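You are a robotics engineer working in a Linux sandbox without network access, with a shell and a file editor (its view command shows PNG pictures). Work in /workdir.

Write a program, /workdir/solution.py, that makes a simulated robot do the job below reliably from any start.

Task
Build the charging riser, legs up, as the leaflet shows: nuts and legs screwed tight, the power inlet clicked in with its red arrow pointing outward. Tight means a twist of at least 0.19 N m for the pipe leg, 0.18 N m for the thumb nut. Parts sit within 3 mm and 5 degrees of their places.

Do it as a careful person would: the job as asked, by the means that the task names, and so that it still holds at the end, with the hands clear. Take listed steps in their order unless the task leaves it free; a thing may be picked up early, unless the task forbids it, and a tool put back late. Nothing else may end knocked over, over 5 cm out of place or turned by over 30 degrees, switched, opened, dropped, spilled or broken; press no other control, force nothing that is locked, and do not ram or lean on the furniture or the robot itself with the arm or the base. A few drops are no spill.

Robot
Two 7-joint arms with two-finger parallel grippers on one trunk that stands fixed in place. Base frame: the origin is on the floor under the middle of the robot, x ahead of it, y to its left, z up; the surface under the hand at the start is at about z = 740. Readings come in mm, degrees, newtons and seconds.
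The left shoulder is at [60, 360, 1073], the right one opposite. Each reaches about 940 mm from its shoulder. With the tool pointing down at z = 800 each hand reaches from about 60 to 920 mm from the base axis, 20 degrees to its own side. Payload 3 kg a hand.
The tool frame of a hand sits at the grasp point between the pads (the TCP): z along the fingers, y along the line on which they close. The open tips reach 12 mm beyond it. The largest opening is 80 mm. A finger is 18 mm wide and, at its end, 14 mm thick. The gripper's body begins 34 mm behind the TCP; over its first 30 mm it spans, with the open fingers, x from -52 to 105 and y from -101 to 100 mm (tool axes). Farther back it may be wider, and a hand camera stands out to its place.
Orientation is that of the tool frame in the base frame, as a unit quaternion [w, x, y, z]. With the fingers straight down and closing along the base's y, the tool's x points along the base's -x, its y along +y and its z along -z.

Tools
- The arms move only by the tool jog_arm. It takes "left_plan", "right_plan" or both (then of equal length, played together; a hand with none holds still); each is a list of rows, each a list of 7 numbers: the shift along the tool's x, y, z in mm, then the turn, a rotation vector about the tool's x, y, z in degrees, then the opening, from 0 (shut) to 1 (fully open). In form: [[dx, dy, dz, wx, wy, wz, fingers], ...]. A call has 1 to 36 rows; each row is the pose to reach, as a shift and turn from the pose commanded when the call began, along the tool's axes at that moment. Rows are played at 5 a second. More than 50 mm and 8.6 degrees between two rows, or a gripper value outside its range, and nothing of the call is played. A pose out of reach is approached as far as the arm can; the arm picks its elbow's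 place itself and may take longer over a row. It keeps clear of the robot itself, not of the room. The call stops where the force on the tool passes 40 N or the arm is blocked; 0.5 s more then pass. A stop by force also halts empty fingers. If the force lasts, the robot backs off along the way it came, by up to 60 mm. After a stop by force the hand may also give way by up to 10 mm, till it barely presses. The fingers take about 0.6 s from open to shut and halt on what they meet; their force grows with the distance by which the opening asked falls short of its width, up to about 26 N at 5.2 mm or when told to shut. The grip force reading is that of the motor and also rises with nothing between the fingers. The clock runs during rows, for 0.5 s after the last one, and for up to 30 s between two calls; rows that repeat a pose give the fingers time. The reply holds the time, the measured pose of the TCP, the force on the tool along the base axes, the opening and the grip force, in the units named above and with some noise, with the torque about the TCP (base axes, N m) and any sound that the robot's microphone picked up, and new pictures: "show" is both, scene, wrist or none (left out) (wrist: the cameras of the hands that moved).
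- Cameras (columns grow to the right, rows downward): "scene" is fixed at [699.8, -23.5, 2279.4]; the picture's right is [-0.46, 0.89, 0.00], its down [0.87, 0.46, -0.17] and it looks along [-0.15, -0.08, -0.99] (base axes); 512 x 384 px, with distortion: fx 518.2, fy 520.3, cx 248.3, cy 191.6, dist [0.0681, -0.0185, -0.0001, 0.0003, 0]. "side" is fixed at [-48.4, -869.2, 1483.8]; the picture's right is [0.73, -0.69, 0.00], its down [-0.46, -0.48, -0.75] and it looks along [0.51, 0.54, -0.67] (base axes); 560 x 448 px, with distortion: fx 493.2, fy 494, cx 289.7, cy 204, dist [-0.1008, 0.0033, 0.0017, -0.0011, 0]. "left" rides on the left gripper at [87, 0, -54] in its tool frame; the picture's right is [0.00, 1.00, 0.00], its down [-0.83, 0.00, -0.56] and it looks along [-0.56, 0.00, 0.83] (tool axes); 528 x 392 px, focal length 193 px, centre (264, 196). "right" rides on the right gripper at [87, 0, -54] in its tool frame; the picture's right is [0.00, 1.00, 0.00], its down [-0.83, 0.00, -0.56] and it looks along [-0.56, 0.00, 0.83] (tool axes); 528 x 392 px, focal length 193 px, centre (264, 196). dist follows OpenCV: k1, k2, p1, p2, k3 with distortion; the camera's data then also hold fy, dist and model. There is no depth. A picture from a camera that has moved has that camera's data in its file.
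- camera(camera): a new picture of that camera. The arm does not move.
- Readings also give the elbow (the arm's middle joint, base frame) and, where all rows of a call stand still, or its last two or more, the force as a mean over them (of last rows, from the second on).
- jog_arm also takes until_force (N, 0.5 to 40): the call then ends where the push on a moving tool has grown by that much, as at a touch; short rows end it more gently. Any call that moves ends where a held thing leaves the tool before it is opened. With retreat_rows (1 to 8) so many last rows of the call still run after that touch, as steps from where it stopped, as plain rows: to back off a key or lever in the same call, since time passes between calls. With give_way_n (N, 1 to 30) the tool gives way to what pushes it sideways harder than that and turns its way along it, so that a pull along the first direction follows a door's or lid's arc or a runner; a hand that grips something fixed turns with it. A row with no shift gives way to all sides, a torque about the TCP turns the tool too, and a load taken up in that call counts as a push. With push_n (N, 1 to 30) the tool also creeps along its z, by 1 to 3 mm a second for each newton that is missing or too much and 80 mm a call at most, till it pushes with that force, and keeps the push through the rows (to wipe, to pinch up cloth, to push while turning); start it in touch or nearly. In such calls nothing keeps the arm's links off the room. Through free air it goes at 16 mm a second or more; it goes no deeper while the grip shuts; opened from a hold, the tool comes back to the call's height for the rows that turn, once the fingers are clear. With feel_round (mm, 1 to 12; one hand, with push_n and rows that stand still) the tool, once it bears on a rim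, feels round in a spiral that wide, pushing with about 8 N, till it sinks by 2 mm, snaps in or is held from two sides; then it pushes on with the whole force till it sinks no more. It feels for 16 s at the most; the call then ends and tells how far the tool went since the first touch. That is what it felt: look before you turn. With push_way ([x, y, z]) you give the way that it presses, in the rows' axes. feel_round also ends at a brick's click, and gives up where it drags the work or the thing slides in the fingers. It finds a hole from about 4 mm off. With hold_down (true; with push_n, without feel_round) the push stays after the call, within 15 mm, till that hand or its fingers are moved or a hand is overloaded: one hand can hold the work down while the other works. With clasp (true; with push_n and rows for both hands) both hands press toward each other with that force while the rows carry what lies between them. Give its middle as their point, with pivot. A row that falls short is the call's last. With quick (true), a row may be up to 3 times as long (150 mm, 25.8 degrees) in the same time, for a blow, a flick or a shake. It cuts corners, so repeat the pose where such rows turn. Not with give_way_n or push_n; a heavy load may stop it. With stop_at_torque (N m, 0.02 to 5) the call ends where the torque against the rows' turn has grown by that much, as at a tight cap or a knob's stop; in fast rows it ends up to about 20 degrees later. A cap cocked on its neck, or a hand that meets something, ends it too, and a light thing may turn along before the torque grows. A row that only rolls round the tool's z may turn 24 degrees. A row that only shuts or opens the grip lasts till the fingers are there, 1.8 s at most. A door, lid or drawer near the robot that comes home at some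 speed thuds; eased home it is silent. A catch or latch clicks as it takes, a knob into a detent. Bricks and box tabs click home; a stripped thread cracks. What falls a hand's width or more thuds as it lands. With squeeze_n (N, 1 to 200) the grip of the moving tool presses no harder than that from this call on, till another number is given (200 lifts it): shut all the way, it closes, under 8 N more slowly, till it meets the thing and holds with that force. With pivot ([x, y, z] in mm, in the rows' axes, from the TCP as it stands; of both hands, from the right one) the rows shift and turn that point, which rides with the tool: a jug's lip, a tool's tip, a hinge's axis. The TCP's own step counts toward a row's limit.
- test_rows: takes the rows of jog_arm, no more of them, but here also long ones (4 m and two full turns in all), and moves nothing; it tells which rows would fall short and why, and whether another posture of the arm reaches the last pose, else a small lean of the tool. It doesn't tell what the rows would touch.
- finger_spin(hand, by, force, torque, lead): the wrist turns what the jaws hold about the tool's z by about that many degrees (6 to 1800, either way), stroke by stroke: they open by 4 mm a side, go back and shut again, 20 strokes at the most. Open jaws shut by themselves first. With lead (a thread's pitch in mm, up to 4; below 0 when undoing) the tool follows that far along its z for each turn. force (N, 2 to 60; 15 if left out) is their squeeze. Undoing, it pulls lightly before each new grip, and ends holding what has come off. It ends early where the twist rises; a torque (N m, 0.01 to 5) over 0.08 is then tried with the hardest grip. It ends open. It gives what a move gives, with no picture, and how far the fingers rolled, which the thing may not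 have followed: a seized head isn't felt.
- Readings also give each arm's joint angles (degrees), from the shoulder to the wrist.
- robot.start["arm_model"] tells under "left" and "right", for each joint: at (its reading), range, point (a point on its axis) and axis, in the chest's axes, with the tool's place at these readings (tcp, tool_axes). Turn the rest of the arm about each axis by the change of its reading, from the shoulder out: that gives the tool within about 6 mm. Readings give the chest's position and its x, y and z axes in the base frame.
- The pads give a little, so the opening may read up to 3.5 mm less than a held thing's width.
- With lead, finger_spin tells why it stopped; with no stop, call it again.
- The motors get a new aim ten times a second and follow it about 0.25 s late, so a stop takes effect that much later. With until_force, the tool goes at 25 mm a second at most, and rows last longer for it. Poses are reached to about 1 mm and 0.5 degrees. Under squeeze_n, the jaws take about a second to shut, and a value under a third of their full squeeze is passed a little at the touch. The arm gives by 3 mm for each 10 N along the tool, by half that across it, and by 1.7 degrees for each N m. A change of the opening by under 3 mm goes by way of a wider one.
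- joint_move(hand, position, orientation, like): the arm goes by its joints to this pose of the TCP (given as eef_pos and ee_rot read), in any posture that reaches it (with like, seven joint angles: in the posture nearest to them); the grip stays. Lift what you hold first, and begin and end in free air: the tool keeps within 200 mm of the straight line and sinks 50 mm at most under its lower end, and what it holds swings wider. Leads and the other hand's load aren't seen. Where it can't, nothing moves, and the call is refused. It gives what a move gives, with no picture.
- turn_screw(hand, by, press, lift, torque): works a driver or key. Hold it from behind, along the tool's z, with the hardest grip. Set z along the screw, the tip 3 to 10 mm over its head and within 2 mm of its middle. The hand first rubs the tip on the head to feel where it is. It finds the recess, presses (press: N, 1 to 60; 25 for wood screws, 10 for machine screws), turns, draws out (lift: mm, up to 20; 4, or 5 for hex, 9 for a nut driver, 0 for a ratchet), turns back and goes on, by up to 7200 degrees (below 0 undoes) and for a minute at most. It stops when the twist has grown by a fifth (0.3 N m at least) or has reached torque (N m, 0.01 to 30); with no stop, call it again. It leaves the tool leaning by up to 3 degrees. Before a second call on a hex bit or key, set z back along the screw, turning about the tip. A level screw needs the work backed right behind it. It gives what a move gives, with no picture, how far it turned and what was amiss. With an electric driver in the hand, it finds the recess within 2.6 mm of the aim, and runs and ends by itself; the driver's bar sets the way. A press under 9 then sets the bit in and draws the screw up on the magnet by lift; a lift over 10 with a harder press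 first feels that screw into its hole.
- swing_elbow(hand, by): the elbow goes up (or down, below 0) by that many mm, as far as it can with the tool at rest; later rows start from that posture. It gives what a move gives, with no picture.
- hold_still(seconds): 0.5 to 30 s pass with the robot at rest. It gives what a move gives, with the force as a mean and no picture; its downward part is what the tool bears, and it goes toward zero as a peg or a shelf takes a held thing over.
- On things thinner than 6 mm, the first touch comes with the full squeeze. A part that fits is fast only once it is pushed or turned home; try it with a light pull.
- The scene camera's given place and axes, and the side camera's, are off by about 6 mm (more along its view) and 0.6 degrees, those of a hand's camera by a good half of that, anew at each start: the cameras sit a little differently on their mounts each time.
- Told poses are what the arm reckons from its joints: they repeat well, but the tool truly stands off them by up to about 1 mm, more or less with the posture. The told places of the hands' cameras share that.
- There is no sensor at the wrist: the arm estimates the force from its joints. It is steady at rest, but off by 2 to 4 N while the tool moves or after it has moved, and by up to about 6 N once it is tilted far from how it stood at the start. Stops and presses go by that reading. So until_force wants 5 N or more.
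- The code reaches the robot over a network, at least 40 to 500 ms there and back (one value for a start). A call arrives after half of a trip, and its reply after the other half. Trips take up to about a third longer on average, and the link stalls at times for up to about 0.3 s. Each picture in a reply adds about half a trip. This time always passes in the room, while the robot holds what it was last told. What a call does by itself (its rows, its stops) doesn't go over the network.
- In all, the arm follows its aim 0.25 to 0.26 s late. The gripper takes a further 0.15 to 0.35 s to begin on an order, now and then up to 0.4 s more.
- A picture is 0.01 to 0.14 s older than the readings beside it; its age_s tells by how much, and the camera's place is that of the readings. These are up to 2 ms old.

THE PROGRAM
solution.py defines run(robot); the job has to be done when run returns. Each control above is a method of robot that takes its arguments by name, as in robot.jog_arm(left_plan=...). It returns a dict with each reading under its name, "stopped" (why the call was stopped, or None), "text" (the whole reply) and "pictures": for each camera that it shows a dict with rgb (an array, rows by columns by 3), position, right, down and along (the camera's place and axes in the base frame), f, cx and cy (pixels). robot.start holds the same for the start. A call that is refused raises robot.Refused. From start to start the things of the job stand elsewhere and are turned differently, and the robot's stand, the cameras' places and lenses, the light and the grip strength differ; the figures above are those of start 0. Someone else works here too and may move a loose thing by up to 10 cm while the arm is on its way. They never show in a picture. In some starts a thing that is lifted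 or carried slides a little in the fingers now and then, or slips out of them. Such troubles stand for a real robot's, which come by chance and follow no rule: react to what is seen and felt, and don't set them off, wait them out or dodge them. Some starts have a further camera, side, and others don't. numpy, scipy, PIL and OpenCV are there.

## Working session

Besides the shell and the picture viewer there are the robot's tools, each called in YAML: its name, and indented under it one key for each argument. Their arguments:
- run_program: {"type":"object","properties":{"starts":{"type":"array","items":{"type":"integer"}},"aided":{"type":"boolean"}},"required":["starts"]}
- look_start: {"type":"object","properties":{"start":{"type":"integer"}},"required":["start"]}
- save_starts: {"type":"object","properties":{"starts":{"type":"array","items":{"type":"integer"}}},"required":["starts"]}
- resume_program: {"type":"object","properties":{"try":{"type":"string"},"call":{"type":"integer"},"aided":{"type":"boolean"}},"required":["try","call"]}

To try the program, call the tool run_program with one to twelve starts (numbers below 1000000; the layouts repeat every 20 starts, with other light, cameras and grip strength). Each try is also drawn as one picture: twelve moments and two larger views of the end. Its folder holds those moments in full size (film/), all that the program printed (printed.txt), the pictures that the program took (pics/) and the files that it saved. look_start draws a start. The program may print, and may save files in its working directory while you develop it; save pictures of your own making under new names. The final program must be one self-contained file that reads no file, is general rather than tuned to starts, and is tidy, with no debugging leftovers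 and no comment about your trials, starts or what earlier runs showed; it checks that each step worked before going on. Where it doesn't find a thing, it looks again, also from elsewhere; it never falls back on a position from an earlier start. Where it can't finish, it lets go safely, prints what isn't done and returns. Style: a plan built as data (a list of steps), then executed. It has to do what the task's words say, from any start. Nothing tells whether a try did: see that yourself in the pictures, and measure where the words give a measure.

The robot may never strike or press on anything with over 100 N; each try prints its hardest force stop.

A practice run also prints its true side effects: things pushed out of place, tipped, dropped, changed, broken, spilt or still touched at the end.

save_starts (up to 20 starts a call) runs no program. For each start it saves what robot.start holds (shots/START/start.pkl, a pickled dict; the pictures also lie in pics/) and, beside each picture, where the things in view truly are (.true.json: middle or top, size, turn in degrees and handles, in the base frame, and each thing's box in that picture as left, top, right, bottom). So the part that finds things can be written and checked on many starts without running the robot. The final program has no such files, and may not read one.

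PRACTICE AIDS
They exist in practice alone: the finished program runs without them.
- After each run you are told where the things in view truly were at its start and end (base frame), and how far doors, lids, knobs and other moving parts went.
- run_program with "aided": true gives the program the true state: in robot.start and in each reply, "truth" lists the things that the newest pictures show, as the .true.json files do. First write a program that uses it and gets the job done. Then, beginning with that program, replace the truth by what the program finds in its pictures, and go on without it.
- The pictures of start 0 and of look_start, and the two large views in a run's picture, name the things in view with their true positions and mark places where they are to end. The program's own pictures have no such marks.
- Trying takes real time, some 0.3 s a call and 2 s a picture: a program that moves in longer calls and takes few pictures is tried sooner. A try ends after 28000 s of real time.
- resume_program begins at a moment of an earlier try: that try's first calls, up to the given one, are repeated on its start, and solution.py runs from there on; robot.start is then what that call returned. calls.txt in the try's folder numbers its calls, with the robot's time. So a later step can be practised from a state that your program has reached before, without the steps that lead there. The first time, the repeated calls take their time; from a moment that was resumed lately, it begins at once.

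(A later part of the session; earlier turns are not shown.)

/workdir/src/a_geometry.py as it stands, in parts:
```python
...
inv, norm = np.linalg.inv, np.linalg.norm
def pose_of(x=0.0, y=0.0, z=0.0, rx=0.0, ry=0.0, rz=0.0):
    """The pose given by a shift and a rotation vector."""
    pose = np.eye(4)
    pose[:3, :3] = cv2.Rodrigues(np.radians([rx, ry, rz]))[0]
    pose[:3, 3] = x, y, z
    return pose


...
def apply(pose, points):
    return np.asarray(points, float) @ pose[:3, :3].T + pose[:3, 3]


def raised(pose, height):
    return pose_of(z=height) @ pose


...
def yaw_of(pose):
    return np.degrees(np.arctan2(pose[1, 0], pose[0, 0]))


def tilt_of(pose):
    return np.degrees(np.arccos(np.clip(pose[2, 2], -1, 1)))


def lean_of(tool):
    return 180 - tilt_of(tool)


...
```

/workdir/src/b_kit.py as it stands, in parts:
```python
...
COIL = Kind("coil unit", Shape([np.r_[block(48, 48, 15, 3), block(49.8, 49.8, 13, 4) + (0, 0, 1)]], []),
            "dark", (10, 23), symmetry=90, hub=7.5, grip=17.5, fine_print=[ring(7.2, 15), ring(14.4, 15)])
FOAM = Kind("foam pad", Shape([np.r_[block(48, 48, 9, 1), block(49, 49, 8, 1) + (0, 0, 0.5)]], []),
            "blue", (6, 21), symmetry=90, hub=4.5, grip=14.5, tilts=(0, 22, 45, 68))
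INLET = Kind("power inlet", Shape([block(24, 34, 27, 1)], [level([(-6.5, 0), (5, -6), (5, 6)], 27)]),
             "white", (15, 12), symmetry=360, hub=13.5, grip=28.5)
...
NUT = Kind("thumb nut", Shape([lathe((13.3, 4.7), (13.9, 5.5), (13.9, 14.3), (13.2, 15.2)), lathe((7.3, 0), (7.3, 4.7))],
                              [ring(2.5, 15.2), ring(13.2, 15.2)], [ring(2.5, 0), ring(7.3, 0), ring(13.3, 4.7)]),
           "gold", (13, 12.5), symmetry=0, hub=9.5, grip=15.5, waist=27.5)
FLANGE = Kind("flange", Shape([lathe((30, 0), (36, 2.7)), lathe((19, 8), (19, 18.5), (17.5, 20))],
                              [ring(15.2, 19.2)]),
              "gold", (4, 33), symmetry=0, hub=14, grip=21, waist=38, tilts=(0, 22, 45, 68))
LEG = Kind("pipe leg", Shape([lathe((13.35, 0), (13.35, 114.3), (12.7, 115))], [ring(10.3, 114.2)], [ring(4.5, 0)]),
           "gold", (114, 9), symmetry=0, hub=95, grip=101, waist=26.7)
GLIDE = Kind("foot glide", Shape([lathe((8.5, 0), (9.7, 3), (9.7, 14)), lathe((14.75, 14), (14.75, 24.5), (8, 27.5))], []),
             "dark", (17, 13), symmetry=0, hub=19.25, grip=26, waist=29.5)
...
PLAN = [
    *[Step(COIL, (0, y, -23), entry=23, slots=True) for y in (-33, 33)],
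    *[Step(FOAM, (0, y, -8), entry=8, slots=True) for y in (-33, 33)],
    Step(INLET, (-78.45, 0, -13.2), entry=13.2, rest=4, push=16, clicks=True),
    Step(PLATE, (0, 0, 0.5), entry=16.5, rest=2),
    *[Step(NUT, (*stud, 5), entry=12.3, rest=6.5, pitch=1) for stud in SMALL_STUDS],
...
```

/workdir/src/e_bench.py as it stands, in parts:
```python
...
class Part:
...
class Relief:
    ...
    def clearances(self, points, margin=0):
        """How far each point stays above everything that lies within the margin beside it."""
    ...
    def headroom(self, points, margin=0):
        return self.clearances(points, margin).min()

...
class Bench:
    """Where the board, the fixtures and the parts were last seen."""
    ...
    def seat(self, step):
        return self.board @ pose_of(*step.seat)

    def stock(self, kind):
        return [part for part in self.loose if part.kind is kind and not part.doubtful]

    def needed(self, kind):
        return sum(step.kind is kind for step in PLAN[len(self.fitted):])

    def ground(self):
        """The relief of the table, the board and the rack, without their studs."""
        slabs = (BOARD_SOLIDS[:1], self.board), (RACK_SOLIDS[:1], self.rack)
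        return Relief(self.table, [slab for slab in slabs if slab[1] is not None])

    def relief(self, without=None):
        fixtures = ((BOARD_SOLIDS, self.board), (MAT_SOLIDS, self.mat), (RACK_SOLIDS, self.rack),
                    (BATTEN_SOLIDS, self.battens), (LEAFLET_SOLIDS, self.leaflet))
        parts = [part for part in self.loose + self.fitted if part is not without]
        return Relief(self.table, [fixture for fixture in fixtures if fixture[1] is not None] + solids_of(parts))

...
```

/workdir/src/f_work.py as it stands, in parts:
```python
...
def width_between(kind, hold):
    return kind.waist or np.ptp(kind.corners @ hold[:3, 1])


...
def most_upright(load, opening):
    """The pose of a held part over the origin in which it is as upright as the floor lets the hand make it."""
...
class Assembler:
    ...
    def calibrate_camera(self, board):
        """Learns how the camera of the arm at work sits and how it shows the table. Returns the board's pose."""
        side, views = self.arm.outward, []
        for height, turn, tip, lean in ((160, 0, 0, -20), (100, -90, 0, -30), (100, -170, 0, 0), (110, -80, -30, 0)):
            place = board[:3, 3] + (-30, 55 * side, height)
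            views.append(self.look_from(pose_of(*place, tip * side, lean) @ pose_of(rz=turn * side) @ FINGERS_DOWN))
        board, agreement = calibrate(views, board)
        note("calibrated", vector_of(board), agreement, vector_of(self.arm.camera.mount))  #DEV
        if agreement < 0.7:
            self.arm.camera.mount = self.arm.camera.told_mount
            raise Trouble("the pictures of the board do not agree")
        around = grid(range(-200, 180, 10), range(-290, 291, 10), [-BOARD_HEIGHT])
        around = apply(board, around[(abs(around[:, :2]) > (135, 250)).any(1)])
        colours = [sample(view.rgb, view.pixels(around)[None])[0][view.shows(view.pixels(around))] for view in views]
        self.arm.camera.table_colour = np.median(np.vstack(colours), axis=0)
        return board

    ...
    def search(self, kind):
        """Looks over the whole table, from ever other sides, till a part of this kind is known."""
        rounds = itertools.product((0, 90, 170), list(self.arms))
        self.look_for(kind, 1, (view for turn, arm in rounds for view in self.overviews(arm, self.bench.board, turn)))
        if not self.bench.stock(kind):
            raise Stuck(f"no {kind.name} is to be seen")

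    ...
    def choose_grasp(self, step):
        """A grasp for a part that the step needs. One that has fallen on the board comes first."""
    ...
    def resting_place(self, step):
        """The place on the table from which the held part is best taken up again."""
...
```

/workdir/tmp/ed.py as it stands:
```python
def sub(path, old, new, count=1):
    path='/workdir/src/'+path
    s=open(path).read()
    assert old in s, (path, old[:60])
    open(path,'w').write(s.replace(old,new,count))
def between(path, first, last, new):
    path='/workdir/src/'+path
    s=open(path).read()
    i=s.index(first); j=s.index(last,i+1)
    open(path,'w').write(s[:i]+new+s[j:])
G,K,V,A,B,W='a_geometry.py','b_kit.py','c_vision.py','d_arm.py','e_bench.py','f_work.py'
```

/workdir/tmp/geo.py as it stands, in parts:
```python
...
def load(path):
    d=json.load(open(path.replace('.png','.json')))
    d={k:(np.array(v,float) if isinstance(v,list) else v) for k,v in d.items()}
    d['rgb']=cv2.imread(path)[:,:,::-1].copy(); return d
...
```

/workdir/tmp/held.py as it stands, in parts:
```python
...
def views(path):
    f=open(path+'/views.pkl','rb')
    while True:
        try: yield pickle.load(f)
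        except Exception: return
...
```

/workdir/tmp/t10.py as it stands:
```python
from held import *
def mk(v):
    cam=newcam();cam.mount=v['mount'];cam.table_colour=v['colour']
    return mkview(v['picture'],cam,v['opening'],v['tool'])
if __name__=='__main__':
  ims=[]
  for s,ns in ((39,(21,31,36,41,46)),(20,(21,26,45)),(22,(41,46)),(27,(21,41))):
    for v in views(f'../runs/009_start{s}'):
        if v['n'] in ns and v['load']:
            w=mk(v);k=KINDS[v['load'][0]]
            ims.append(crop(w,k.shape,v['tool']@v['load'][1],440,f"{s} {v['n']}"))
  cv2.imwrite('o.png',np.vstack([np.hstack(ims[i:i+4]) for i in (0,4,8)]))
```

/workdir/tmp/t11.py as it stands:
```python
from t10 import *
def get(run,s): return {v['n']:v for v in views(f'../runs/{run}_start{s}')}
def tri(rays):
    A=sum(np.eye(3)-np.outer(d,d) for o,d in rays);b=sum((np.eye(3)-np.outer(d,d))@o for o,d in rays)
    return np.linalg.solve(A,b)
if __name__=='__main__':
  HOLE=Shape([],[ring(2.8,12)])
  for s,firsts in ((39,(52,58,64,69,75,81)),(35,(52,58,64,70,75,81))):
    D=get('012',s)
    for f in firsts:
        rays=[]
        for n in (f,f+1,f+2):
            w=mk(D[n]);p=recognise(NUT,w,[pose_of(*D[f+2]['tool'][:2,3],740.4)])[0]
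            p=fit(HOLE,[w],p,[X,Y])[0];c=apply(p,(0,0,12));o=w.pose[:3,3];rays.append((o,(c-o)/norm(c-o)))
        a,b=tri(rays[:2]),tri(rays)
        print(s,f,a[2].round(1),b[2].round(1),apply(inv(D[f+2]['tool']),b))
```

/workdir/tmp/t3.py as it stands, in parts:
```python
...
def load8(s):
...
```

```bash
            return room + 3 * bool(step.pitch and wound_up) - arm.roll_to(tool) / 100

        tools = placings(arm, hold, self.bench.seat(step), step)
        if not tools:
            raise Trouble(f"the seat is out of reach with the {step.kind.name} held like this")
        return max(tools, key=worth)

    def check_board(self, step):
        """Looks, from over the seat, at the held part and at the board."""
        arm, seat = self.arm, self.bench.seat(step)
        if not self.bench.follow_board(self.check_load(), Part(step.kind, arm.pose @ arm.load.pose)):
            arm.move(raised(arm.aim, 150))
            self.bench.follow_board(arm.look(), Part(step.kind, arm.pose @ arm.load.pose))
        elif norm(self.bench.seat(step) - seat) < 15:
            return
        raise Trouble("the board does not lie as it did")

    def lower_in(self, step):
        """Lines the held part up with its seat and lowers it as far as it slides freely."""
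        arm, bench = self.arm, self.bench
        turn = inv(bench.seat(step)) @ self.seating_pose(step, inv(arm.load.pose)) @ arm.load.pose

        def tool_at(height, shift=()):
            return pose_of(*shift) @ raised(bench.seat(step), height) @ turn @ inv(arm.load.pose)

        for shifts in (PROBES[:7], PROBES):
            self.travel(tool_at(step.entry + 16))
            self.check_board(step)
            for shift in shifts:
                arm.move(tool_at(step.entry + 3, shift), stride=8)
                arm.feel_toward(tool_at(step.rest - 4, shift))
                note("touch gap", round(self.gap(step), 1), "rest", step.rest, "entry", step.entry, np.round(shift, 1))  #DEV
                if self.gap(step) < min(step.rest + 2.5, (step.rest + step.entry) / 2):
                    return
                arm.move(tool_at(step.entry + 3, shift), stride=8)
        raise Trouble(f"the {step.kind.name} does not go into its seat")

    def go_over_seat(self, step):
        """Brings an empty hand over the part that stands in the seat, and returns the pose in which it holds it."""
        hold = raised(hold_of(step.kind), step.rest)
        self.use(max(self.arms, key=lambda arm: bool(placings(arm, hold, self.bench.seat(step), step))))
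        tool = self.seating_pose(step, hold)
        self.travel(raised(tool, LOW), width_between(step.kind, hold) + 18)
        return tool

    def press_home(self, step):
        """Presses on the part with shut fingers, and tells whether it is down and, if it clicks, has clicked."""
        arm, top = self.arm, raised(self.bench.seat(step), step.kind.height)
        home = pose_of(*top[:2, 3], top[2, 3] + TIPS, rz=yaw_of(arm.aim @ FINGERS_DOWN)) @ FINGERS_DOWN
        arm.move(raised(home, step.entry + 25), 0)
        arm.move(raised(home, step.entry + 3))
        arm.feel_toward(raised(home, -3))
        for _ in range(4):
            arm.feel_toward(raised(home, -12), PRESS if step.push else TOUCH)
            gap = (arm.pose - home)[2, 3]
            note("pressed gap", round(gap, 1), arm.sounds)  #DEV
            is_home = -7 < gap < 1 and not (step.clicks and arm.sounds[-1:] not in (["snap"], ["click"]))
            if is_home or not step.push:
                break
        arm.move(raised(home, LOW))
        arm.set_jaws(60)
        return is_home

    def screw_tight(self, step):
        """Turns the gripped part stroke by stroke, and tells whether it has twice withstood the tightening torque."""
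        arm, stops, turned = self.arm, 0, 0
        arm.load, width, top = None, arm.opening, arm.pose[2, 3]
        thread, idle = 360 * step.rest / step.pitch, []
        while turned < thread + 900:
            if turned or arm.wrist_room(1) < 60:
                arm.set_jaws(width + 8)
                arm.play(rolls(arm.aim, arm.wrist_room(-1)))
            angle, before = arm.wrist_room(1), arm.pose
            start = at_height(arm.aim, top - step.pitch * min(thread, turned + angle) / 360)
            idle.append(arm.twist)      # the reading has an offset, and the stop counts from zero at the least
            growth = max(0.05, np.mean(idle) + TIGHT - max(0, arm.twist))
            stopped = arm.play([arm.aim, start] + rolls(start, angle), 0, stop_at_torque=float(growth))
            angle = wrapped(yaw_of(inv(before) @ arm.pose) - 150) + 150
            turned += max(angle, 10)
            note("stroke", round(angle), round(turned), stopped, (arm.pose - self.bench.seat(step))[:2, 3])  #DEV
            stops = stops + 1 if stopped else 0
            if stops >= (2 if turned > thread - 240 else 4) and angle < 60:
                arm.play(rolls(arm.aim, FINAL_TURN, 4))
                return True
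        return False

    def take_home(self, step):
        """Screws or presses the part home that stands in its seat, held or not. Tells whether it felt right."""
        load = self.arm.load
        if load and step.push:
            self.arm.feel_toward(raised(self.arm.aim, -self.gap(step) - 6), step.push)
        is_true = load and norm(apply(load.pose, (0, 0, step.kind.grip))) < 3 and lean_of(load.pose) < 2
        if load and not (step.pitch and is_true):
            self.let_go(8 if step.slots else 14)
        if not load or (step.pitch and not is_true):
            tool = self.go_over_seat(step)
            if step.pitch:
                self.arm.feel_toward(tool)
                self.arm.set_jaws(0)
        if step.pitch:
            is_tight = abs(self.arm.opening + 1 - step.kind.waist) < 3.5 and self.screw_tight(step)
            self.let_go()
            return is_tight
        return self.press_home(step) if step.push or (step.slots and not load) else True

    def looks_seated(self, step):
        kind, view = step.kind, self.arm.look()
        self.bench.follow_board(view)
        seat = self.bench.seat(step)
        pose, agreement = fit(kind.shape, [view], seat, level_axes(kind, seat))
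        note("seated?", vector_of(inv(seat) @ pose)[[0, 1, 5]], round(agreement, 2), "colour %.2f" % view.colour_share(kind, seat), "match %.2f" % view.match(kind.shape, seat, 2)[0])  #DEV
        return (agreement > 0.35 and norm(vector_of(inv(seat) @ pose)) < 3
                and view.match(kind.shape, seat, 2)[0] > 0.3 and view.colour_share(kind, seat) > 0.5)

    def fasten(self, step):
        """Takes the part home, and checks that by touch and by eye."""
        kind, bench = step.kind, self.bench
        felt_right = self.take_home(step)
        if not (self.looks_seated(step) and felt_right):
            note("DOUBT felt", felt_right)  #DEV
            self.look_round(step)
            if bench.take_seated(step):
                is_amiss = step.slots and not felt_right
            else:
                is_amiss = not felt_right or (len(bench.stock(kind)) >= bench.needed(kind) and not step.pitch)
            if is_amiss:
                raise Trouble(f"the {kind.name} is not in its seat")
            self.flaws += [f"a {kind.name} may not be fast"] * (not felt_right)
        bench.fitted.append(Part(kind, bench.seat(step)))
        bench.loose = [part for part in bench.loose if norm(part.middle - bench.fitted[-1].middle) > 15]

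    # -------- carrying out the plan

    def bring(self, step):
        """Picks a part up and lowers it into its seat or else sets it down handier. Tells whether it is in."""
        grasp = self.choose_grasp(step)
        self.pick_up(grasp)
        if grasp.direct:
            self.lower_in(step)
        else:
            self.set_down(step)
        return grasp.direct

    def free_hand(self, step):
        """Takes the hand up after some trouble, and puts down what it holds."""
        arm = self.arm
        if not arm.load and arm.jaws < arm.opening - 5:
            arm.set_jaws(arm.opening + 8)
        if not arm.tangled:
            arm.move(raised(arm.aim, 40), stride=12)
        if arm.load:
            self.set_down(step)

    def carry_out(self, step):
        troubled, second_chances = False, 2
        for _ in range(ATTEMPTS):
            try:
                if troubled:
                    self.free_hand(step)
                    self.look_round(step)
                    troubled = False
                if second_chances and self.bench.take_seated(step):
                    second_chances -= 1
                elif not self.bring(step):
                    continue
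                self.fasten(step)
                return
            except Stuck:
                raise
            except Trouble as trouble:
                print(f"Fitting a {step.kind.name}: {trouble}; trying again.")
                note("TROUBLE", trouble)  #DEV
                troubled = True
        raise Stuck(f"a {step.kind.name} could not be fitted")

    def withdraw(self):
        if self.bench and len(self.bench.fitted) < len(PLAN):
            self.free_hand(PLAN[len(self.bench.fitted)])
        self.use(None)


def run(robot):
    assembler, done = Assembler(robot), 0
    try:
        assembler.survey()
        for step in PLAN:
            note("STEP", done, step.kind.name, step.seat)  #DEV
            assembler.carry_out(step)
            done += 1
    except Trouble as trouble:
        print(f"Stopped: {trouble}. Not fitted: {', '.join(step.kind.name for step in PLAN[done:])}.")
    else:
        print(f"All parts are fitted, but {' and '.join(assembler.flaws)}." if assembler.flaws else "The riser is built.")
    try:
        assembler.withdraw()
    except Trouble as trouble:
        print(f"The hands could not be withdrawn: {trouble}.")
E
cat > e28.py <<'E'
from ed import *
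sub(G,"from functools import cached_property","from functools import cache, cached_property, lru_cache")
sub(G,"import copy\n","import contextlib\nimport copy\n")
sub(G,'''def yaw_of(''','''def at_height(pose, z):
    return raised(pose, z - pose[2, 3])


def yaw_of(''')
sub(A,"TIPS = 13                               # how far the fingers reach beyond the grasp point","TIPS, PALM = 13, 32                     # how far the fingers reach beyond the grasp point, and the room behind it")
sub(A,'''        self.roll_sign = np.sign(self.axes[6] @ self.tool[:3, 2])
''','''        self.roll_sign = np.sign(self.axes[6] @ self.tool[:3, 2])
        self.solve = lru_cache(256)(self.solve)
''')
sub(A,'''        """The joint angles that reach the pose with the elbow up, or None."""
        joints = np''','''        """The joint angles that reach the pose with the elbow up, or None."""
        return self.solve(pose.tobytes())

    def solve(self, pose_bytes):
        pose = np.frombuffer(pose_bytes).reshape(4, 4)
        joints = np''')
sub(A,'''                          for part, aside, radius in balls])
''','''                          for part, aside, radius in balls])

    def body(self, tool, *openings):
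        """Points on the hand and the forearm with the tool at this pose, and on the fingers at these openings."""
        points = apply(tool, np.vstack([HAND_SKIN, *[fingers_skin(opening) for opening in openings]]))
        joints = self.posture(tool)
        return points if joints is None else np.vstack([points, self.forearm_skin(joints)])
''')
sub(A,'''def fingers_skin(*openings):
    return np.vstack([(FINGER_SKIN + (0, opening / 2, 0)) * (1, side, 1) for opening in openings for side in (1, -1)])''','''def fingers_skin(opening):
    return np.vstack([(FINGER_SKIN + (0, opening / 2, 0)) * (1, side, 1) for side in (1, -1)])''')
sub(A,"grid((30, 112), (-24, 24), (-90, -40))","grid((30, 107), (-24, 24), (-90, -41))")
sub(A,'''        self.load = None    # the''','''        self.rest = pose_of(*self.linkage.shoulder[:2] + (340, 230 * self.outward), TABLE_HEIGHT + 310) @ FINGERS_DOWN
        self.load = None    # the''')
sub(A,'''    def wrist_room(''','''    def body(self, tool, *openings):
        """Points on the arm and on its load with the tool at this pose."""
        points = self.linkage.body(tool, *openings)
        return np.vstack([points, apply(tool @ self.load.pose, self.load.kind.skin)]) if self.load else points

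    def roll_to(self, tool):
        return abs(self.linkage.posture(tool)[6] - self.joints[6])

    def wrist_room(''')
between(A,'    def repose(self','def line(','''    def untangle(self, goal):
        """Goes by the joints to the goal, or else to the rest pose, to end with the elbow up."""
        with contextlib.suppress(Trouble):
            self.move(at_height(self.aim, goal[2, 3]))
        for pose in filter(self.linkage.reaches, (goal, self.rest)):
            x, y, z, w = Rotation.from_matrix(pose[:3, :3]).as_quat().tolist()
            with contextlib.suppress(Trouble):
                self.call("joint_move", hand=self.side, position=pose[:3, 3].tolist(), orientation=[w, x, y, z],
                          like=self.linkage.posture(pose).tolist())
                self.aim = self.pose
                break
        self.tangled = False


''')
sub(W,"room = relief.elbow_room(arm.body(tool, width, width + gap) - back","room = relief.elbow_room(linkage.body(tool, width, width + gap) - back")
sub(W,'''        here, there = arm.linkage.posture(arm.aim), arm.linkage.posture(goal)
        if there is None:
            raise Trouble(f"a place is beyond the {arm.side} arm's reach")
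        here = arm.joints if here is None else here
        roll = (there[6] - here[6]) * arm.linkage.roll_sign
''','''        if arm.linkage.posture(goal) is None:
            raise Trouble(f"a place is beyond the {arm.side} arm's reach")
''')
sub(W,"line(arm.aim, goal, 12, roll)[:-1]","line(arm.aim, goal, 12, arm.roll_to(goal))[:-1]")
sub(W,"abs(arm.joints - here).max()","abs(arm.joints - arm.usual_joints).max()")
sub(W,"            roll = (there[6] - arm.untangle(at_height(goal, height))[6]) * arm.linkage.roll_sign\n","            arm.untangle(at_height(goal, height))\n")
sub(W,"line(start, end, roll=roll)","line(start, end, roll=arm.roll_to(goal))")
sub(W,"- arm.roll_to(tool) / 100","- abs(arm.roll_to(tool)) / 100",2)
sub(A,'''    def roll_to(self, tool):
        return abs(self.linkage.posture(tool)[6] - self.joints[6])
''','''    @property
    def usual_joints(self):
        """The joint angles that the present aim has with the elbow up."""
        joints = self.linkage.posture(self.aim)
        return self.joints if joints is None else joints

    def roll_to(self, tool):
        """The roll round the tool's z by which the wrist gets to that pose."""
        return (self.linkage.posture(tool)[6] - self.usual_joints[6]) * self.linkage.roll_sign
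''')
sub(G,'''class Stuck(Trouble):''','''class Shortfall(Trouble):
    """An arm did not get where it was sent."""


class Stuck(Trouble):''')
sub(A,'raise Trouble(f"the {self.side} arm fell short','raise Shortfall(f"the {self.side} arm fell short')
sub(A,'raise Trouble(f"the {self.side} arm refused','raise Shortfall(f"the {self.side} arm refused')
sub(A,'contextlib.suppress(Trouble)','contextlib.suppress(Shortfall)',2)
between(B,'    def follow_board(','    def unexplained(','''    def follow_board(self, view, *held):
        """Brings the board's pose up to date, as it lies loose. Tells whether it was seen."""
        view = view.without(self.fitted + list(held))

        def near(guess):
            return max((fit(BOARD, [view], guess, [X, Y, Z, RZ], reaches=reaches)
                        for reaches in ((3, 2, 1.5), (12, 8, 4, 2, 1.5))), key=lambda result: result[1])

        board, agreement = near(self.board)
        if agreement < SURE:
            board, agreement = near(spot(BOARD.marks, [view], self.board, 120, range(-30, 31, 3))[0])
            agreement -= 0.2
        note("board", vector_of(inv(self.board) @ board), round(agreement, 2))  #DEV
        if agreement >= SURE:
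            for part in self.fitted:
                part.pose = board @ inv(self.board) @ part.pose
            self.board = board
        return agreement >= SURE

''')
E
python e28.py; cd ..; python build.py; cat tmp/t3.py | head -30; pip list 2>/dev/null | grep -i -E "flake|lint|pycode"
```

```text
1628 lines
from lib import *
def load8(s):
    log=pickle.load(open(f'../runs/008_start{s}/log.pkl','rb'))
    B0,_=spot(BOARD.marks,[mkview(l[2],newcam(),80) for l in log if l[1]=='start'],pose_of(550,0,770),350,range(-90,90,3));out={}
    for side in ('left','right'):
        cam=newcam();L=[l for l in log if l[0]==side];V=[mkview(l[2],cam,80,l[4]) for l in L]
        cal=[v for v,l in zip(V,L) if l[1]=='cal']
        B,a=calibrate(cal,B0)
        V=[mkview(l[2],cam,80,l[4]) for l in L]
        pts=grid(np.arange(-170,171,10),np.arange(-290,291,10),[-30]);pts=apply(B,pts[(abs(pts[:,:2])>(122,235)).any(1)])
        cam.table_colour=np.median(np.vstack([sample(v.rgb,v.pixels(pts)[None])[0][v.shows(v.pixels(pts))] for v in cal]),0)
        out[side]=(B,[v for v,l in zip(V,L) if l[1]=='survey'],cal,V[0])
    return out
S=(22,24,27,30,34,35,37,39)
if __name__=='__main__':
    from truth import things
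    K={'charging coil unit':COIL,'foam pad':FOAM,'cover plate':PLATE,'leg flange':FLANGE,'pipe leg':LEG,'foot glide':GLIDE};D={}
    for s in S:
        o=load8(s);print(s,[o[k][1][0].camera.table_colour for k in o])
        for side in o:
          B=o[side][0]
          for v in o[side][1]+o[side][2]:
            items=[(t['name'],np.vstack([ring(K[t['name']].core[1]*f,K[t['name']].core[0]) for f in (.4,.7,.9)])+(*t['centre'][:2],t['foot_top_z'][0])) for t in things(s-20)]
            items+=[('board',apply(B,grid(range(-80,80,20),(-190,-120,120,190),[0]))),('rack',apply(B,grid(range(-160,130,10),(320,358),[-10]))),('table',apply(B,np.r_[grid([-218],range(-600,600,20),[-30]),grid(range(-200,400,20),(-600,600),[-30]),grid([160],range(-200,150,20),[-30])]))]
            for n,P in items:
                px=v.pixels(P);c=sample(v.rgb,px[None])[0][v.shows(px)];l=np.log((c+8)/(v.camera.table_colour+8))
                D.setdefault(n,[]).append(np.c_[l[:,0]-l[:,1],l[:,1]-l[:,2],l[:,1]])
    for n in D: print('%20s'%n,*np.percentile(np.vstack(D[n]),[5,25,50,75,95],axis=0).T)
```

```bash
cd /workdir/tmp; wc -l ../src/[a-f]_*.py; cat > e29.py <<'E'
from ed import *
sub(W,"side, views = self.arm.outward, []\n","side, mount, views = self.arm.outward, self.arm.camera.mount, []\n")
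sub(W,"self.arm.camera.told_mount","mount")
E
python e29.py
cat > bench.py <<'E'
from t11 import *
import re
def bench(run,s,D=None):
    if run=='008':
        from t3 import load8
        o=load8(s);return Bench(o['right'][0],o['left'][1]+o['right'][1])
    if D is None:
        D={}
        for v in views(f'../runs/{run}_start{s}'):
            D[v['n']]=v
            if v['n']>17: break
    l=[l for l in open(f'../runs/{run}_start{s}/trace.txt') if 'calibrated' in l][-1]
    return Bench(pose_of(*map(float,re.search(r'\[(.*?)\]',l).group(1).split())),[mk(D[n]) for n in (6,7,8,9,14,15,16,17)])
def assembler(run,s,D=None):
    class R: start=pickle.load(open(f'../shots/{s%20}/start.pkl','rb'))
    A=Assembler(R);A.bench=bench(run,s,D);return A
def tag(g): return '%s%s%s%s:%d'%(g.arm.side[0],'' if g.direct else '*','L%d/%d'%(lean_of(g.tool)+.5,lean_of(g.hold)+.5) if lean_of(g.tool)+lean_of(g.hold)>1 else '','b%.0f'%b if (b:=norm(g.hold[:3,3]-(0,0,g.part.kind.hub))-g.part.kind.grip+g.part.kind.hub)>1 else '',g.cost)
def plan(A,st,out):
    b=A.bench
    for _ in range(5):
        g=A.choose_grasp(st);A.arms.sort(key=lambda a:a is not g.arm);b.loose.remove(g.part);out.append(tag(g))
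        if g.direct: break
        arm=g.arm;arm.pose=arm.aim=raised(g.tool,30);arm.load=Part(st.kind,inv(g.hold));arm.opening=width_between(st.kind,g.hold)-1;A.taken_from=g.part.pose
        t=A.resting_place(st)@most_upright(arm.load,arm.opening);arm.load=None
        out[-1]+='>(%d,%d,t%d,f%d)'%(t[0,3],t[1,3],tilt_of(t)+.5,apply(t,st.kind.corners)[:,2].min()-b.table+.5)
        if tilt_of(t)<35: t=pose_of(*t[:2,3],b.table,rz=yaw_of(t))
        else:
            ax=np.cross((0,0,1),t[:3,2]);ax/=norm(ax);t[:3,:3]=pose_of(0,0,0,*ax*((70 if st.kind is GLIDE else 90)-tilt_of(t)))[:3,:3]@t[:3,:3]
            t=raised(t,b.table-apply(t,st.kind.corners)[:,2].min())
            if not st.kind.symmetry: t=t@pose_of(rz=np.degrees(np.arctan2(t[2,1],t[2,0])))
        b.loose.append(Part(st.kind,t))
    b.fitted.append(Part(st.kind,b.seat(st)))
if __name__=='__main__':
  for a in sys.argv[1:]:
    run,s=a.split(':');s=int(s);A=assembler(run,s);out=[];t=time.time();b=A.bench
    print(s,'doubts',[(p.kind.name,round(float(p.score),2)) for p in b.loose if p.doubtful],[len(b.stock(k)) for k in KINDS.values()])
    for st in PLAN:
        if not b.stock(st.kind): out.append('NONE');b.fitted.append(Part(st.kind,b.seat(st)));continue
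        try: plan(A,st,out)
        except Trouble as e: out.append(str(e))
    print('    ',*out,'%.1fs'%(time.time()-t),flush=True)
E
(python bench.py 008:22 008:34 008:35 008:37 013:21 013:23 013:24 013:27 013:30 018:45 > o1.txt 2>&1 & python bench.py 013:32 013:33 013:36 013:38 013:39 018:48 011:26 011:29 011:31 010:20 > o2.txt 2>&1; wait); cat o1.txt o2.txt
```

```text
  113 ../src/a_geometry.py
  108 ../src/b_kit.py
  290 ../src/c_vision.py
  234 ../src/d_arm.py
  236 ../src/e_bench.py
  620 ../src/f_work.py
 1601 total
22 doubts [] [2, 2, 1, 1, 2, 4, 4, 4]
     r:9 l:28 r:8 r:5 r*L6/6:43>(428,-492,t0,f0) r:7 r:5 l:8 l:8 l:4 l:4 l:4 r*L6/6:46>(444,-428,t0,f0) r:6 l:9 l:6 l:4 l:4 l:5 l:5 l:5 l:5 7.1s
34 doubts [] [2, 2, 1, 1, 2, 4, 4, 4]
     r:8 r*L12/12:50>(572,-460,t0,f0) r:5 r:5 r:6 r:5 r:5 l:9 l:21 l:4 l:4 l:7 r:8 l:9 l:6 l:4 l:4 l:5 l:5 l:4 l*L18/18:57>(748,436,t0,f0) l:5 8.9s
35 doubts [('pipe leg', 0.37)] [2, 2, 1, 1, 2, 4, 4, 4]
     r:8 r*L18/18:57>(444,-460,t0,f0) r:6 r:5 r:9 r:6 r:5 r:8 l:9 l:4 l:4 l:4 r*L18/18:60>(332,-44,t0,f0) r:4 l:9 l:6 l:5 l:5 l:5 l:5 l*L6/6:51>(748,228,t0,f0) l:4 l*L18/18:67>(748,228,t0,f0) l:4 16.0s
37 doubts [] [2, 2, 1, 1, 2, 4, 4, 4]
     l:6 r:9 r:6 r:10 r:6 r:5 l:11 l*L30/30b5:103>(796,260,t3,f0) l:5 l:4 l:4 l:4 l:4 l:6 l:6 l:4 l:4 l:6 l:7 l*L6/6:41>(764,500,t0,f0) l:5 l*L30/30:80>(764,500,t0,f0) l:5 18.6s
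21 doubts [] [2, 2, 1, 1, 2, 4, 4, 4]
     r:9 r*L18/18:57>(428,-508,t0,f0) r:6 r:5 r:6 r:6 r:5 l:8 l:5 l:4 l:4 l:4 l:25 l:6 l:6 l:4 l:4 l:6 l:6 l:9 l*L12/12:53>(444,420,t0,f0) l:5 7.6s
23 doubts [] [2, 2, 0, 1, 2, 4, 4, 4]
     r:8 r*L24/24:64>(428,-508,t0,f0) r:6 r:5 r*L6/6:47>(492,-508,t0,f1) r:6 NONE r:5 r:5 l:8 l:5 l:5 r:8 l:28 l:6 l:6 l:4 l:4 l:5 l:6 l:5 l:5 6.5s
24 doubts [('pipe leg', 0.41)] [2, 2, 1, 1, 2, 4, 4, 4]
     r:8 r*L6/6:42>(556,-444,t0,f0) r:5 r:5 r:6 r:6 r:5 l:11 l:14 l:4 l:4 l:4 r:8 l:9 l:6 l:4 l:4 l:5 l:9 l*L12/12:51>(636,436,t0,f0) l:5 l:120 15.0s
27 doubts [] [2, 2, 1, 1, 2, 4, 4, 4]
     r:9 r*L12/12:50>(396,-556,t0,f0) r:6 r:6 r:6 r:6 r:5 l:8 l:8 r:8 r:5 l:28 r*L18/18:60>(412,-556,t0,f0) r:6 r:6 l:9 l:4 l:4 r:8 r:6 l:8 l:5 7.5s
30 doubts [] [2, 2, 1, 1, 2, 4, 4, 4]
     r:8 r:6 r:5 r:5 r:5 r:5 l:9 l:5 l:4 l:4 l:4 l:4 l:6 l:6 l:4 l:4 l:7 l:6 l:6 l*L18/18:56>(764,500,t0,f0) l:5 8.4s
45 doubts [] [2, 2, 1, 1, 2, 4, 4, 4]
     r:8 r*L12/12:50>(780,-428,t0,f0) r:6 r:5 r:5 r:6 r:5 r:8 l*L24/24b3:97>(764,212,t0,f0) l:4 l:4 l:4 l:4 r:8 l:9 l:6 l:4 l:4 l:5 l:6 l:5 l:9 11.7s
32 doubts [] [2, 2, 1, 1, 2, 4, 4, 4]
     r:9 l:28 r:8 r:6 r:6 r:5 l:8 l:5 l:4 l:4 l:4 l:4 l:6 l:6 l:4 l:4 l:5 l:6 l:5 l:8 5.9s
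33 doubts [] [2, 2, 1, 1, 2, 4, 4, 4]
     r:8 r:6 r:5 r*L6/6:43>(780,-428,t0,f1) r:5 r*L12/12:52>(780,-348,t0,f0) r:5 r:5 r:5 l*L18/18:70>(460,244,t0,f1) l:5 r:7 r:4 l:7 l:4 l*:36>(460,212,t0,f0) r:8 l:9 l:4 l:4 r:8 l:8 l:5 l*L6/6:42>(476,228,t0,f0) l:4 15.2s
36 doubts [] [2, 2, 1, 1, 2, 4, 4, 4]
     r:8 r*L18/18:57>(444,-460,t0,f0) r:6 r:5 r*L12/12b3:65>(444,-460,t0,f0) r:6 r:5 r:5 l:17 r:28 r:4 r:4 r:4 l:28 l:6 l:6 l:4 l:4 l:6 l:7 l:6 l:4 7.0s
38 doubts [('thumb nut', 0.41)] [2, 2, 1, 1, 2, 4, 4, 4]
     r:8 l:28 r:8 r:6 r:6 r:5 l:9 l:7 r:7 r:4 r:4 r:4 l*:39>(396,36,t0,f0) r:8 l:9 l:4 l:4 r:9 r:5 l:8 l:7 9.4s
39 doubts [] [2, 2, 1, 1, 2, 4, 4, 4]
     r:8 r:6 r:5 r:6 r:5 r:5 r:5 l:8 r:7 r:4 r:4 r:4 l*:39>(460,-44,t0,f0) r:8 l*:39>(460,-44,t0,f0) r:7 l:7 l:4 r:8 r:8 l*L6/6:45>(716,340,t0,f0) l:5 l*L12/12:49>(716,340,t0,f0) l:5 16.2s
48 doubts [] [2, 2, 1, 1, 2, 4, 4, 4]
     r:8 l:28 r:8 r:6 r:5 r:5 l:9 l:7 l:4 l:4 l:4 l:4 l:6 l:6 l:4 l:4 l:5 l:5 l:5 l:5 5.8s
26 doubts [] [2, 2, 1, 1, 2, 4, 4, 4]
     r*L12/12:54>(444,-444,t0,f0) r:5 r*L18/18:57>(444,-444,t0,f0) r:6 r:6 r:6 r:6 r:5 l:9 l:16 l:4 l:4 l:4 l:25 l:6 l:6 l:4 l:4 l:5 l:8 l:4 r:27 6.8s
29 doubts [] [2, 2, 1, 1, 2, 4, 4, 4]
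     r*L12/12:53>(444,-444,t0,f0) r:5 r*L24/24:65>(444,-428,t0,f0) r:6 r:5 l:30 r*L6/6:48>(620,-396,t0,f0) r:5 r:5 l:10 l:6 l:5 l:4 l:4 r:8 l:9 l:6 l:4 l:4 l:5 l:6 l:5 l:5 7.0s
31 doubts [('thumb nut', 0.41)] [2, 2, 1, 1, 2, 4, 4, 4]
     r:8 r*L18/18:57>(412,-556,t0,f0) r:6 r:5 r:6 r:11 r:5 l:9 l:5 r:7 r:4 r:4 r*L12/12:49>(412,-556,t0,f0) r:6 r:6 l:9 l:4 l:4 r:10 l:9 l:5 l:7 7.3s
Traceback (most recent call last):
  File "/workdir/tmp/bench.py", line 35, in <module>
    run,s=a.split(':');s=int(s);A=assembler(run,s);out=[];t=time.time();b=A.bench
                                  ~~~~~~~~~^^^^^^^
  File "/workdir/tmp/bench.py", line 16, in assembler
    A=Assembler(R);A.bench=bench(run,s,D);return A
                           ~~~~~^^^^^^^^^
  File "/workdir/tmp/bench.py", line 12, in bench
    l=[l for l in open(f'../runs/{run}_start{s}/trace.txt') if 'calibrated' in l][-1]
      ~~~~~~~~~~~~~~~~~~~~~~~~~~~~~~~~~~~~~~~~~~~~~~~~~~~~~~~~~~~~~~~~~~~~~~~~~~~^^^^
IndexError: list index out of range
```

```bash
cd /workdir/tmp; cat > t27.py <<'E'
from bench import *
run,s=sys.argv[1].split(':');A0=assembler(run,int(s));rng=np.random.default_rng(int(s))
for k,tilt in ((LEG,90),(LEG,90),(LEG,90),(GLIDE,180),(GLIDE,70),(GLIDE,70),(NUT,180),(NUT,90),(NUT,90),(INLET,90),(INLET,180),(COIL,180),(FLANGE,25),(FOAM,50)):
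    A=copy.copy(A0);A.arms=list(A0.arms);b=A.bench=copy.copy(A0.bench);st=next(x for x in PLAN if x.kind is k)
    b.fitted=[Part(x.kind,b.seat(x)) for x in PLAN[:PLAN.index(st)]];b.loose=[p for p in A0.bench.loose if b.needed(p.kind) and p.kind is not k]
    rel=b.relief();gr=b.ground()
    while True:
        p=b.board@pose_of(rng.uniform(-180,180),rng.uniform(-300,450),0,rz=rng.uniform(0,360))@pose_of(ry=tilt)@pose_of(*-k.middle)
        p=raised(p,-gr.headroom(apply(p,k.skin)))
        if rel.headroom(apply(p,k.skin))>-.1 and np.ptp(gr.clearances(apply(p,k.skin))-apply(p,k.skin)[:,2])<1: break
    b.loose.append(Part(k,p));out=[];t=time.time()
    try: plan(A,st,out)
    except Trouble as e: out.append(str(e))
    print(k.name,tilt,apply(inv(b.board)@p,k.middle).round(),*out,'%.1fs'%(time.time()-t),flush=True)
E
(timeout 550 python t27.py 013:30 > o1.txt 2>&1 & timeout 550 python t27.py 013:21 > o2.txt 2>&1; wait); cat o1.txt o2.txt
```

```text
pipe leg 90 [  33. -112.   13.] l*L48/42:212>(444,-252,t0,f0) l:4 2.6s
pipe leg 90 [-169.  -46.  -17.] r*L48/42:89>(460,68,t0,f0) r:5 1.2s
pipe leg 90 [ 145. -268.  -17.] r*L12/102:151>(732,-332,t33,f2) r:4 2.1s
foot glide 180 [ -4. 366.   4.] l*L36/144b2:202>(652,500,t111,f7) l*L40/30:84>(668,500,t0,f0) l:6 8.0s
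foot glide 70 [156. -15. -16.] r*L22/48:92>(732,-332,t15,f3) r:4 2.6s
foot glide 70 [-53. -26.  14.] l*L4/66b5:131>(460,84,t9,f4) l:5 2.7s
thumb nut 180 [-28. 187.   8.] l*L6/174b2:225>(444,-252,t129,f13) r*L30/60:104>(460,-252,t33,f1) r:4 11.4s
thumb nut 90 [ 42. 386.   4.] l*L12/78:236>(444,-252,t48,f6) r*L48/42:89>(460,-268,t15,f2) r:4 13.6s
thumb nut 90 [127.  39. -16.] l*L0/90:127>(444,-252,t60,f5) r*L48/42:89>(460,-268,t15,f2) r:4 3.6s
power inlet 90 [165. 432. -18.] l*L0/90:130>(444,-252,t54,f6) r*L36/54:99>(444,-252,t21,f0) r:5 2.5s
power inlet 180 [-136.  138.  -17.] r*L48/132:183>(444,-252,t96,f5) r*L42/48:91>(444,-252,t15,f0) r:5 1.9s
coil unit 180 [ 11. -42.   7.] l*L30/150:189>(668,532,t111,f8) l*L18/72:121>(668,532,t39,f1) l*L12/78:121>(668,532,t42,f6) l*L12/78:121>(668,532,t42,f6) l*L12/78:121>(668,532,t42,f6) 43.2s
flange 25 [147. 188.  -8.] l*L25/0:43>(460,260,t0,f0) l:5 1.7s
foam pad 50 [ 168. -259.   -9.] r*L4/54:102>(444,-252,t24,f1) r:5 4.8s
pipe leg 90 [ -81. -289.  -17.] r*L19/78b5:170>(428,-492,t9,f0) r:4 2.6s
pipe leg 90 [170. 231. -17.] l*L15/90b2:162>(348,19,t21,f0) l:5 9.3s
pipe leg 90 [-173. -291.  -17.] r*L24/66:113>(428,-492,t0,f0) r:4 2.4s
foot glide 180 [-58. 362.   4.] l*L36/144b2:204>(507,404,t111,f6) l*L28/42:87>(524,404,t9,f4) l:6 10.8s
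foot glide 70 [ 103. -289.  -16.] r*L34/36:95>(636,-412,t6,f0) r:4 1.5s
foot glide 70 [ 72. -58.  14.] l*L10/60:98>(348,-75,t27,f3) l:4 19.1s
thumb nut 180 [ 68. 180.   8.] l*L6/174b2:227>(364,84,t129,f13) l*L30/60:103>(684,148,t33,f1) l:6 49.6s
thumb nut 90 [175.  23. -16.] l*L15/90b5:177>(364,83,t39,f6) l*L30/60:103>(684,148,t33,f1) l:6 32.6s
thumb nut 90 [112. 449. -16.] l*L30/60:107>(700,164,t15,f3) l:5 24.7s
power inlet 90 [  32. -256.  -18.] r*L12/78:128>(668,-444,t24,f2) r:6 7.1s
power inlet 180 [-27. 349.   4.] l*L48/132:179>(700,164,t96,f5) l*L30/60:101>(700,164,t24,f4) l:5 12.2s
coil unit 180 [ 67. -35.   8.] l*L30/150:190>(700,164,t111,f8) l*L36/54:96>(348,-332,t24,f0) r*L18/18:59>(428,-508,t0,f0) r:5 8.3s
flange 25 [ 155. -293.   -8.] r*L25/0:43>(652,-428,t0,f0) r:4 1.8s
foam pad 50 [149. -19.  -9.] l*L8/42:90>(364,100,t3,f4) l:5 1.3s
```

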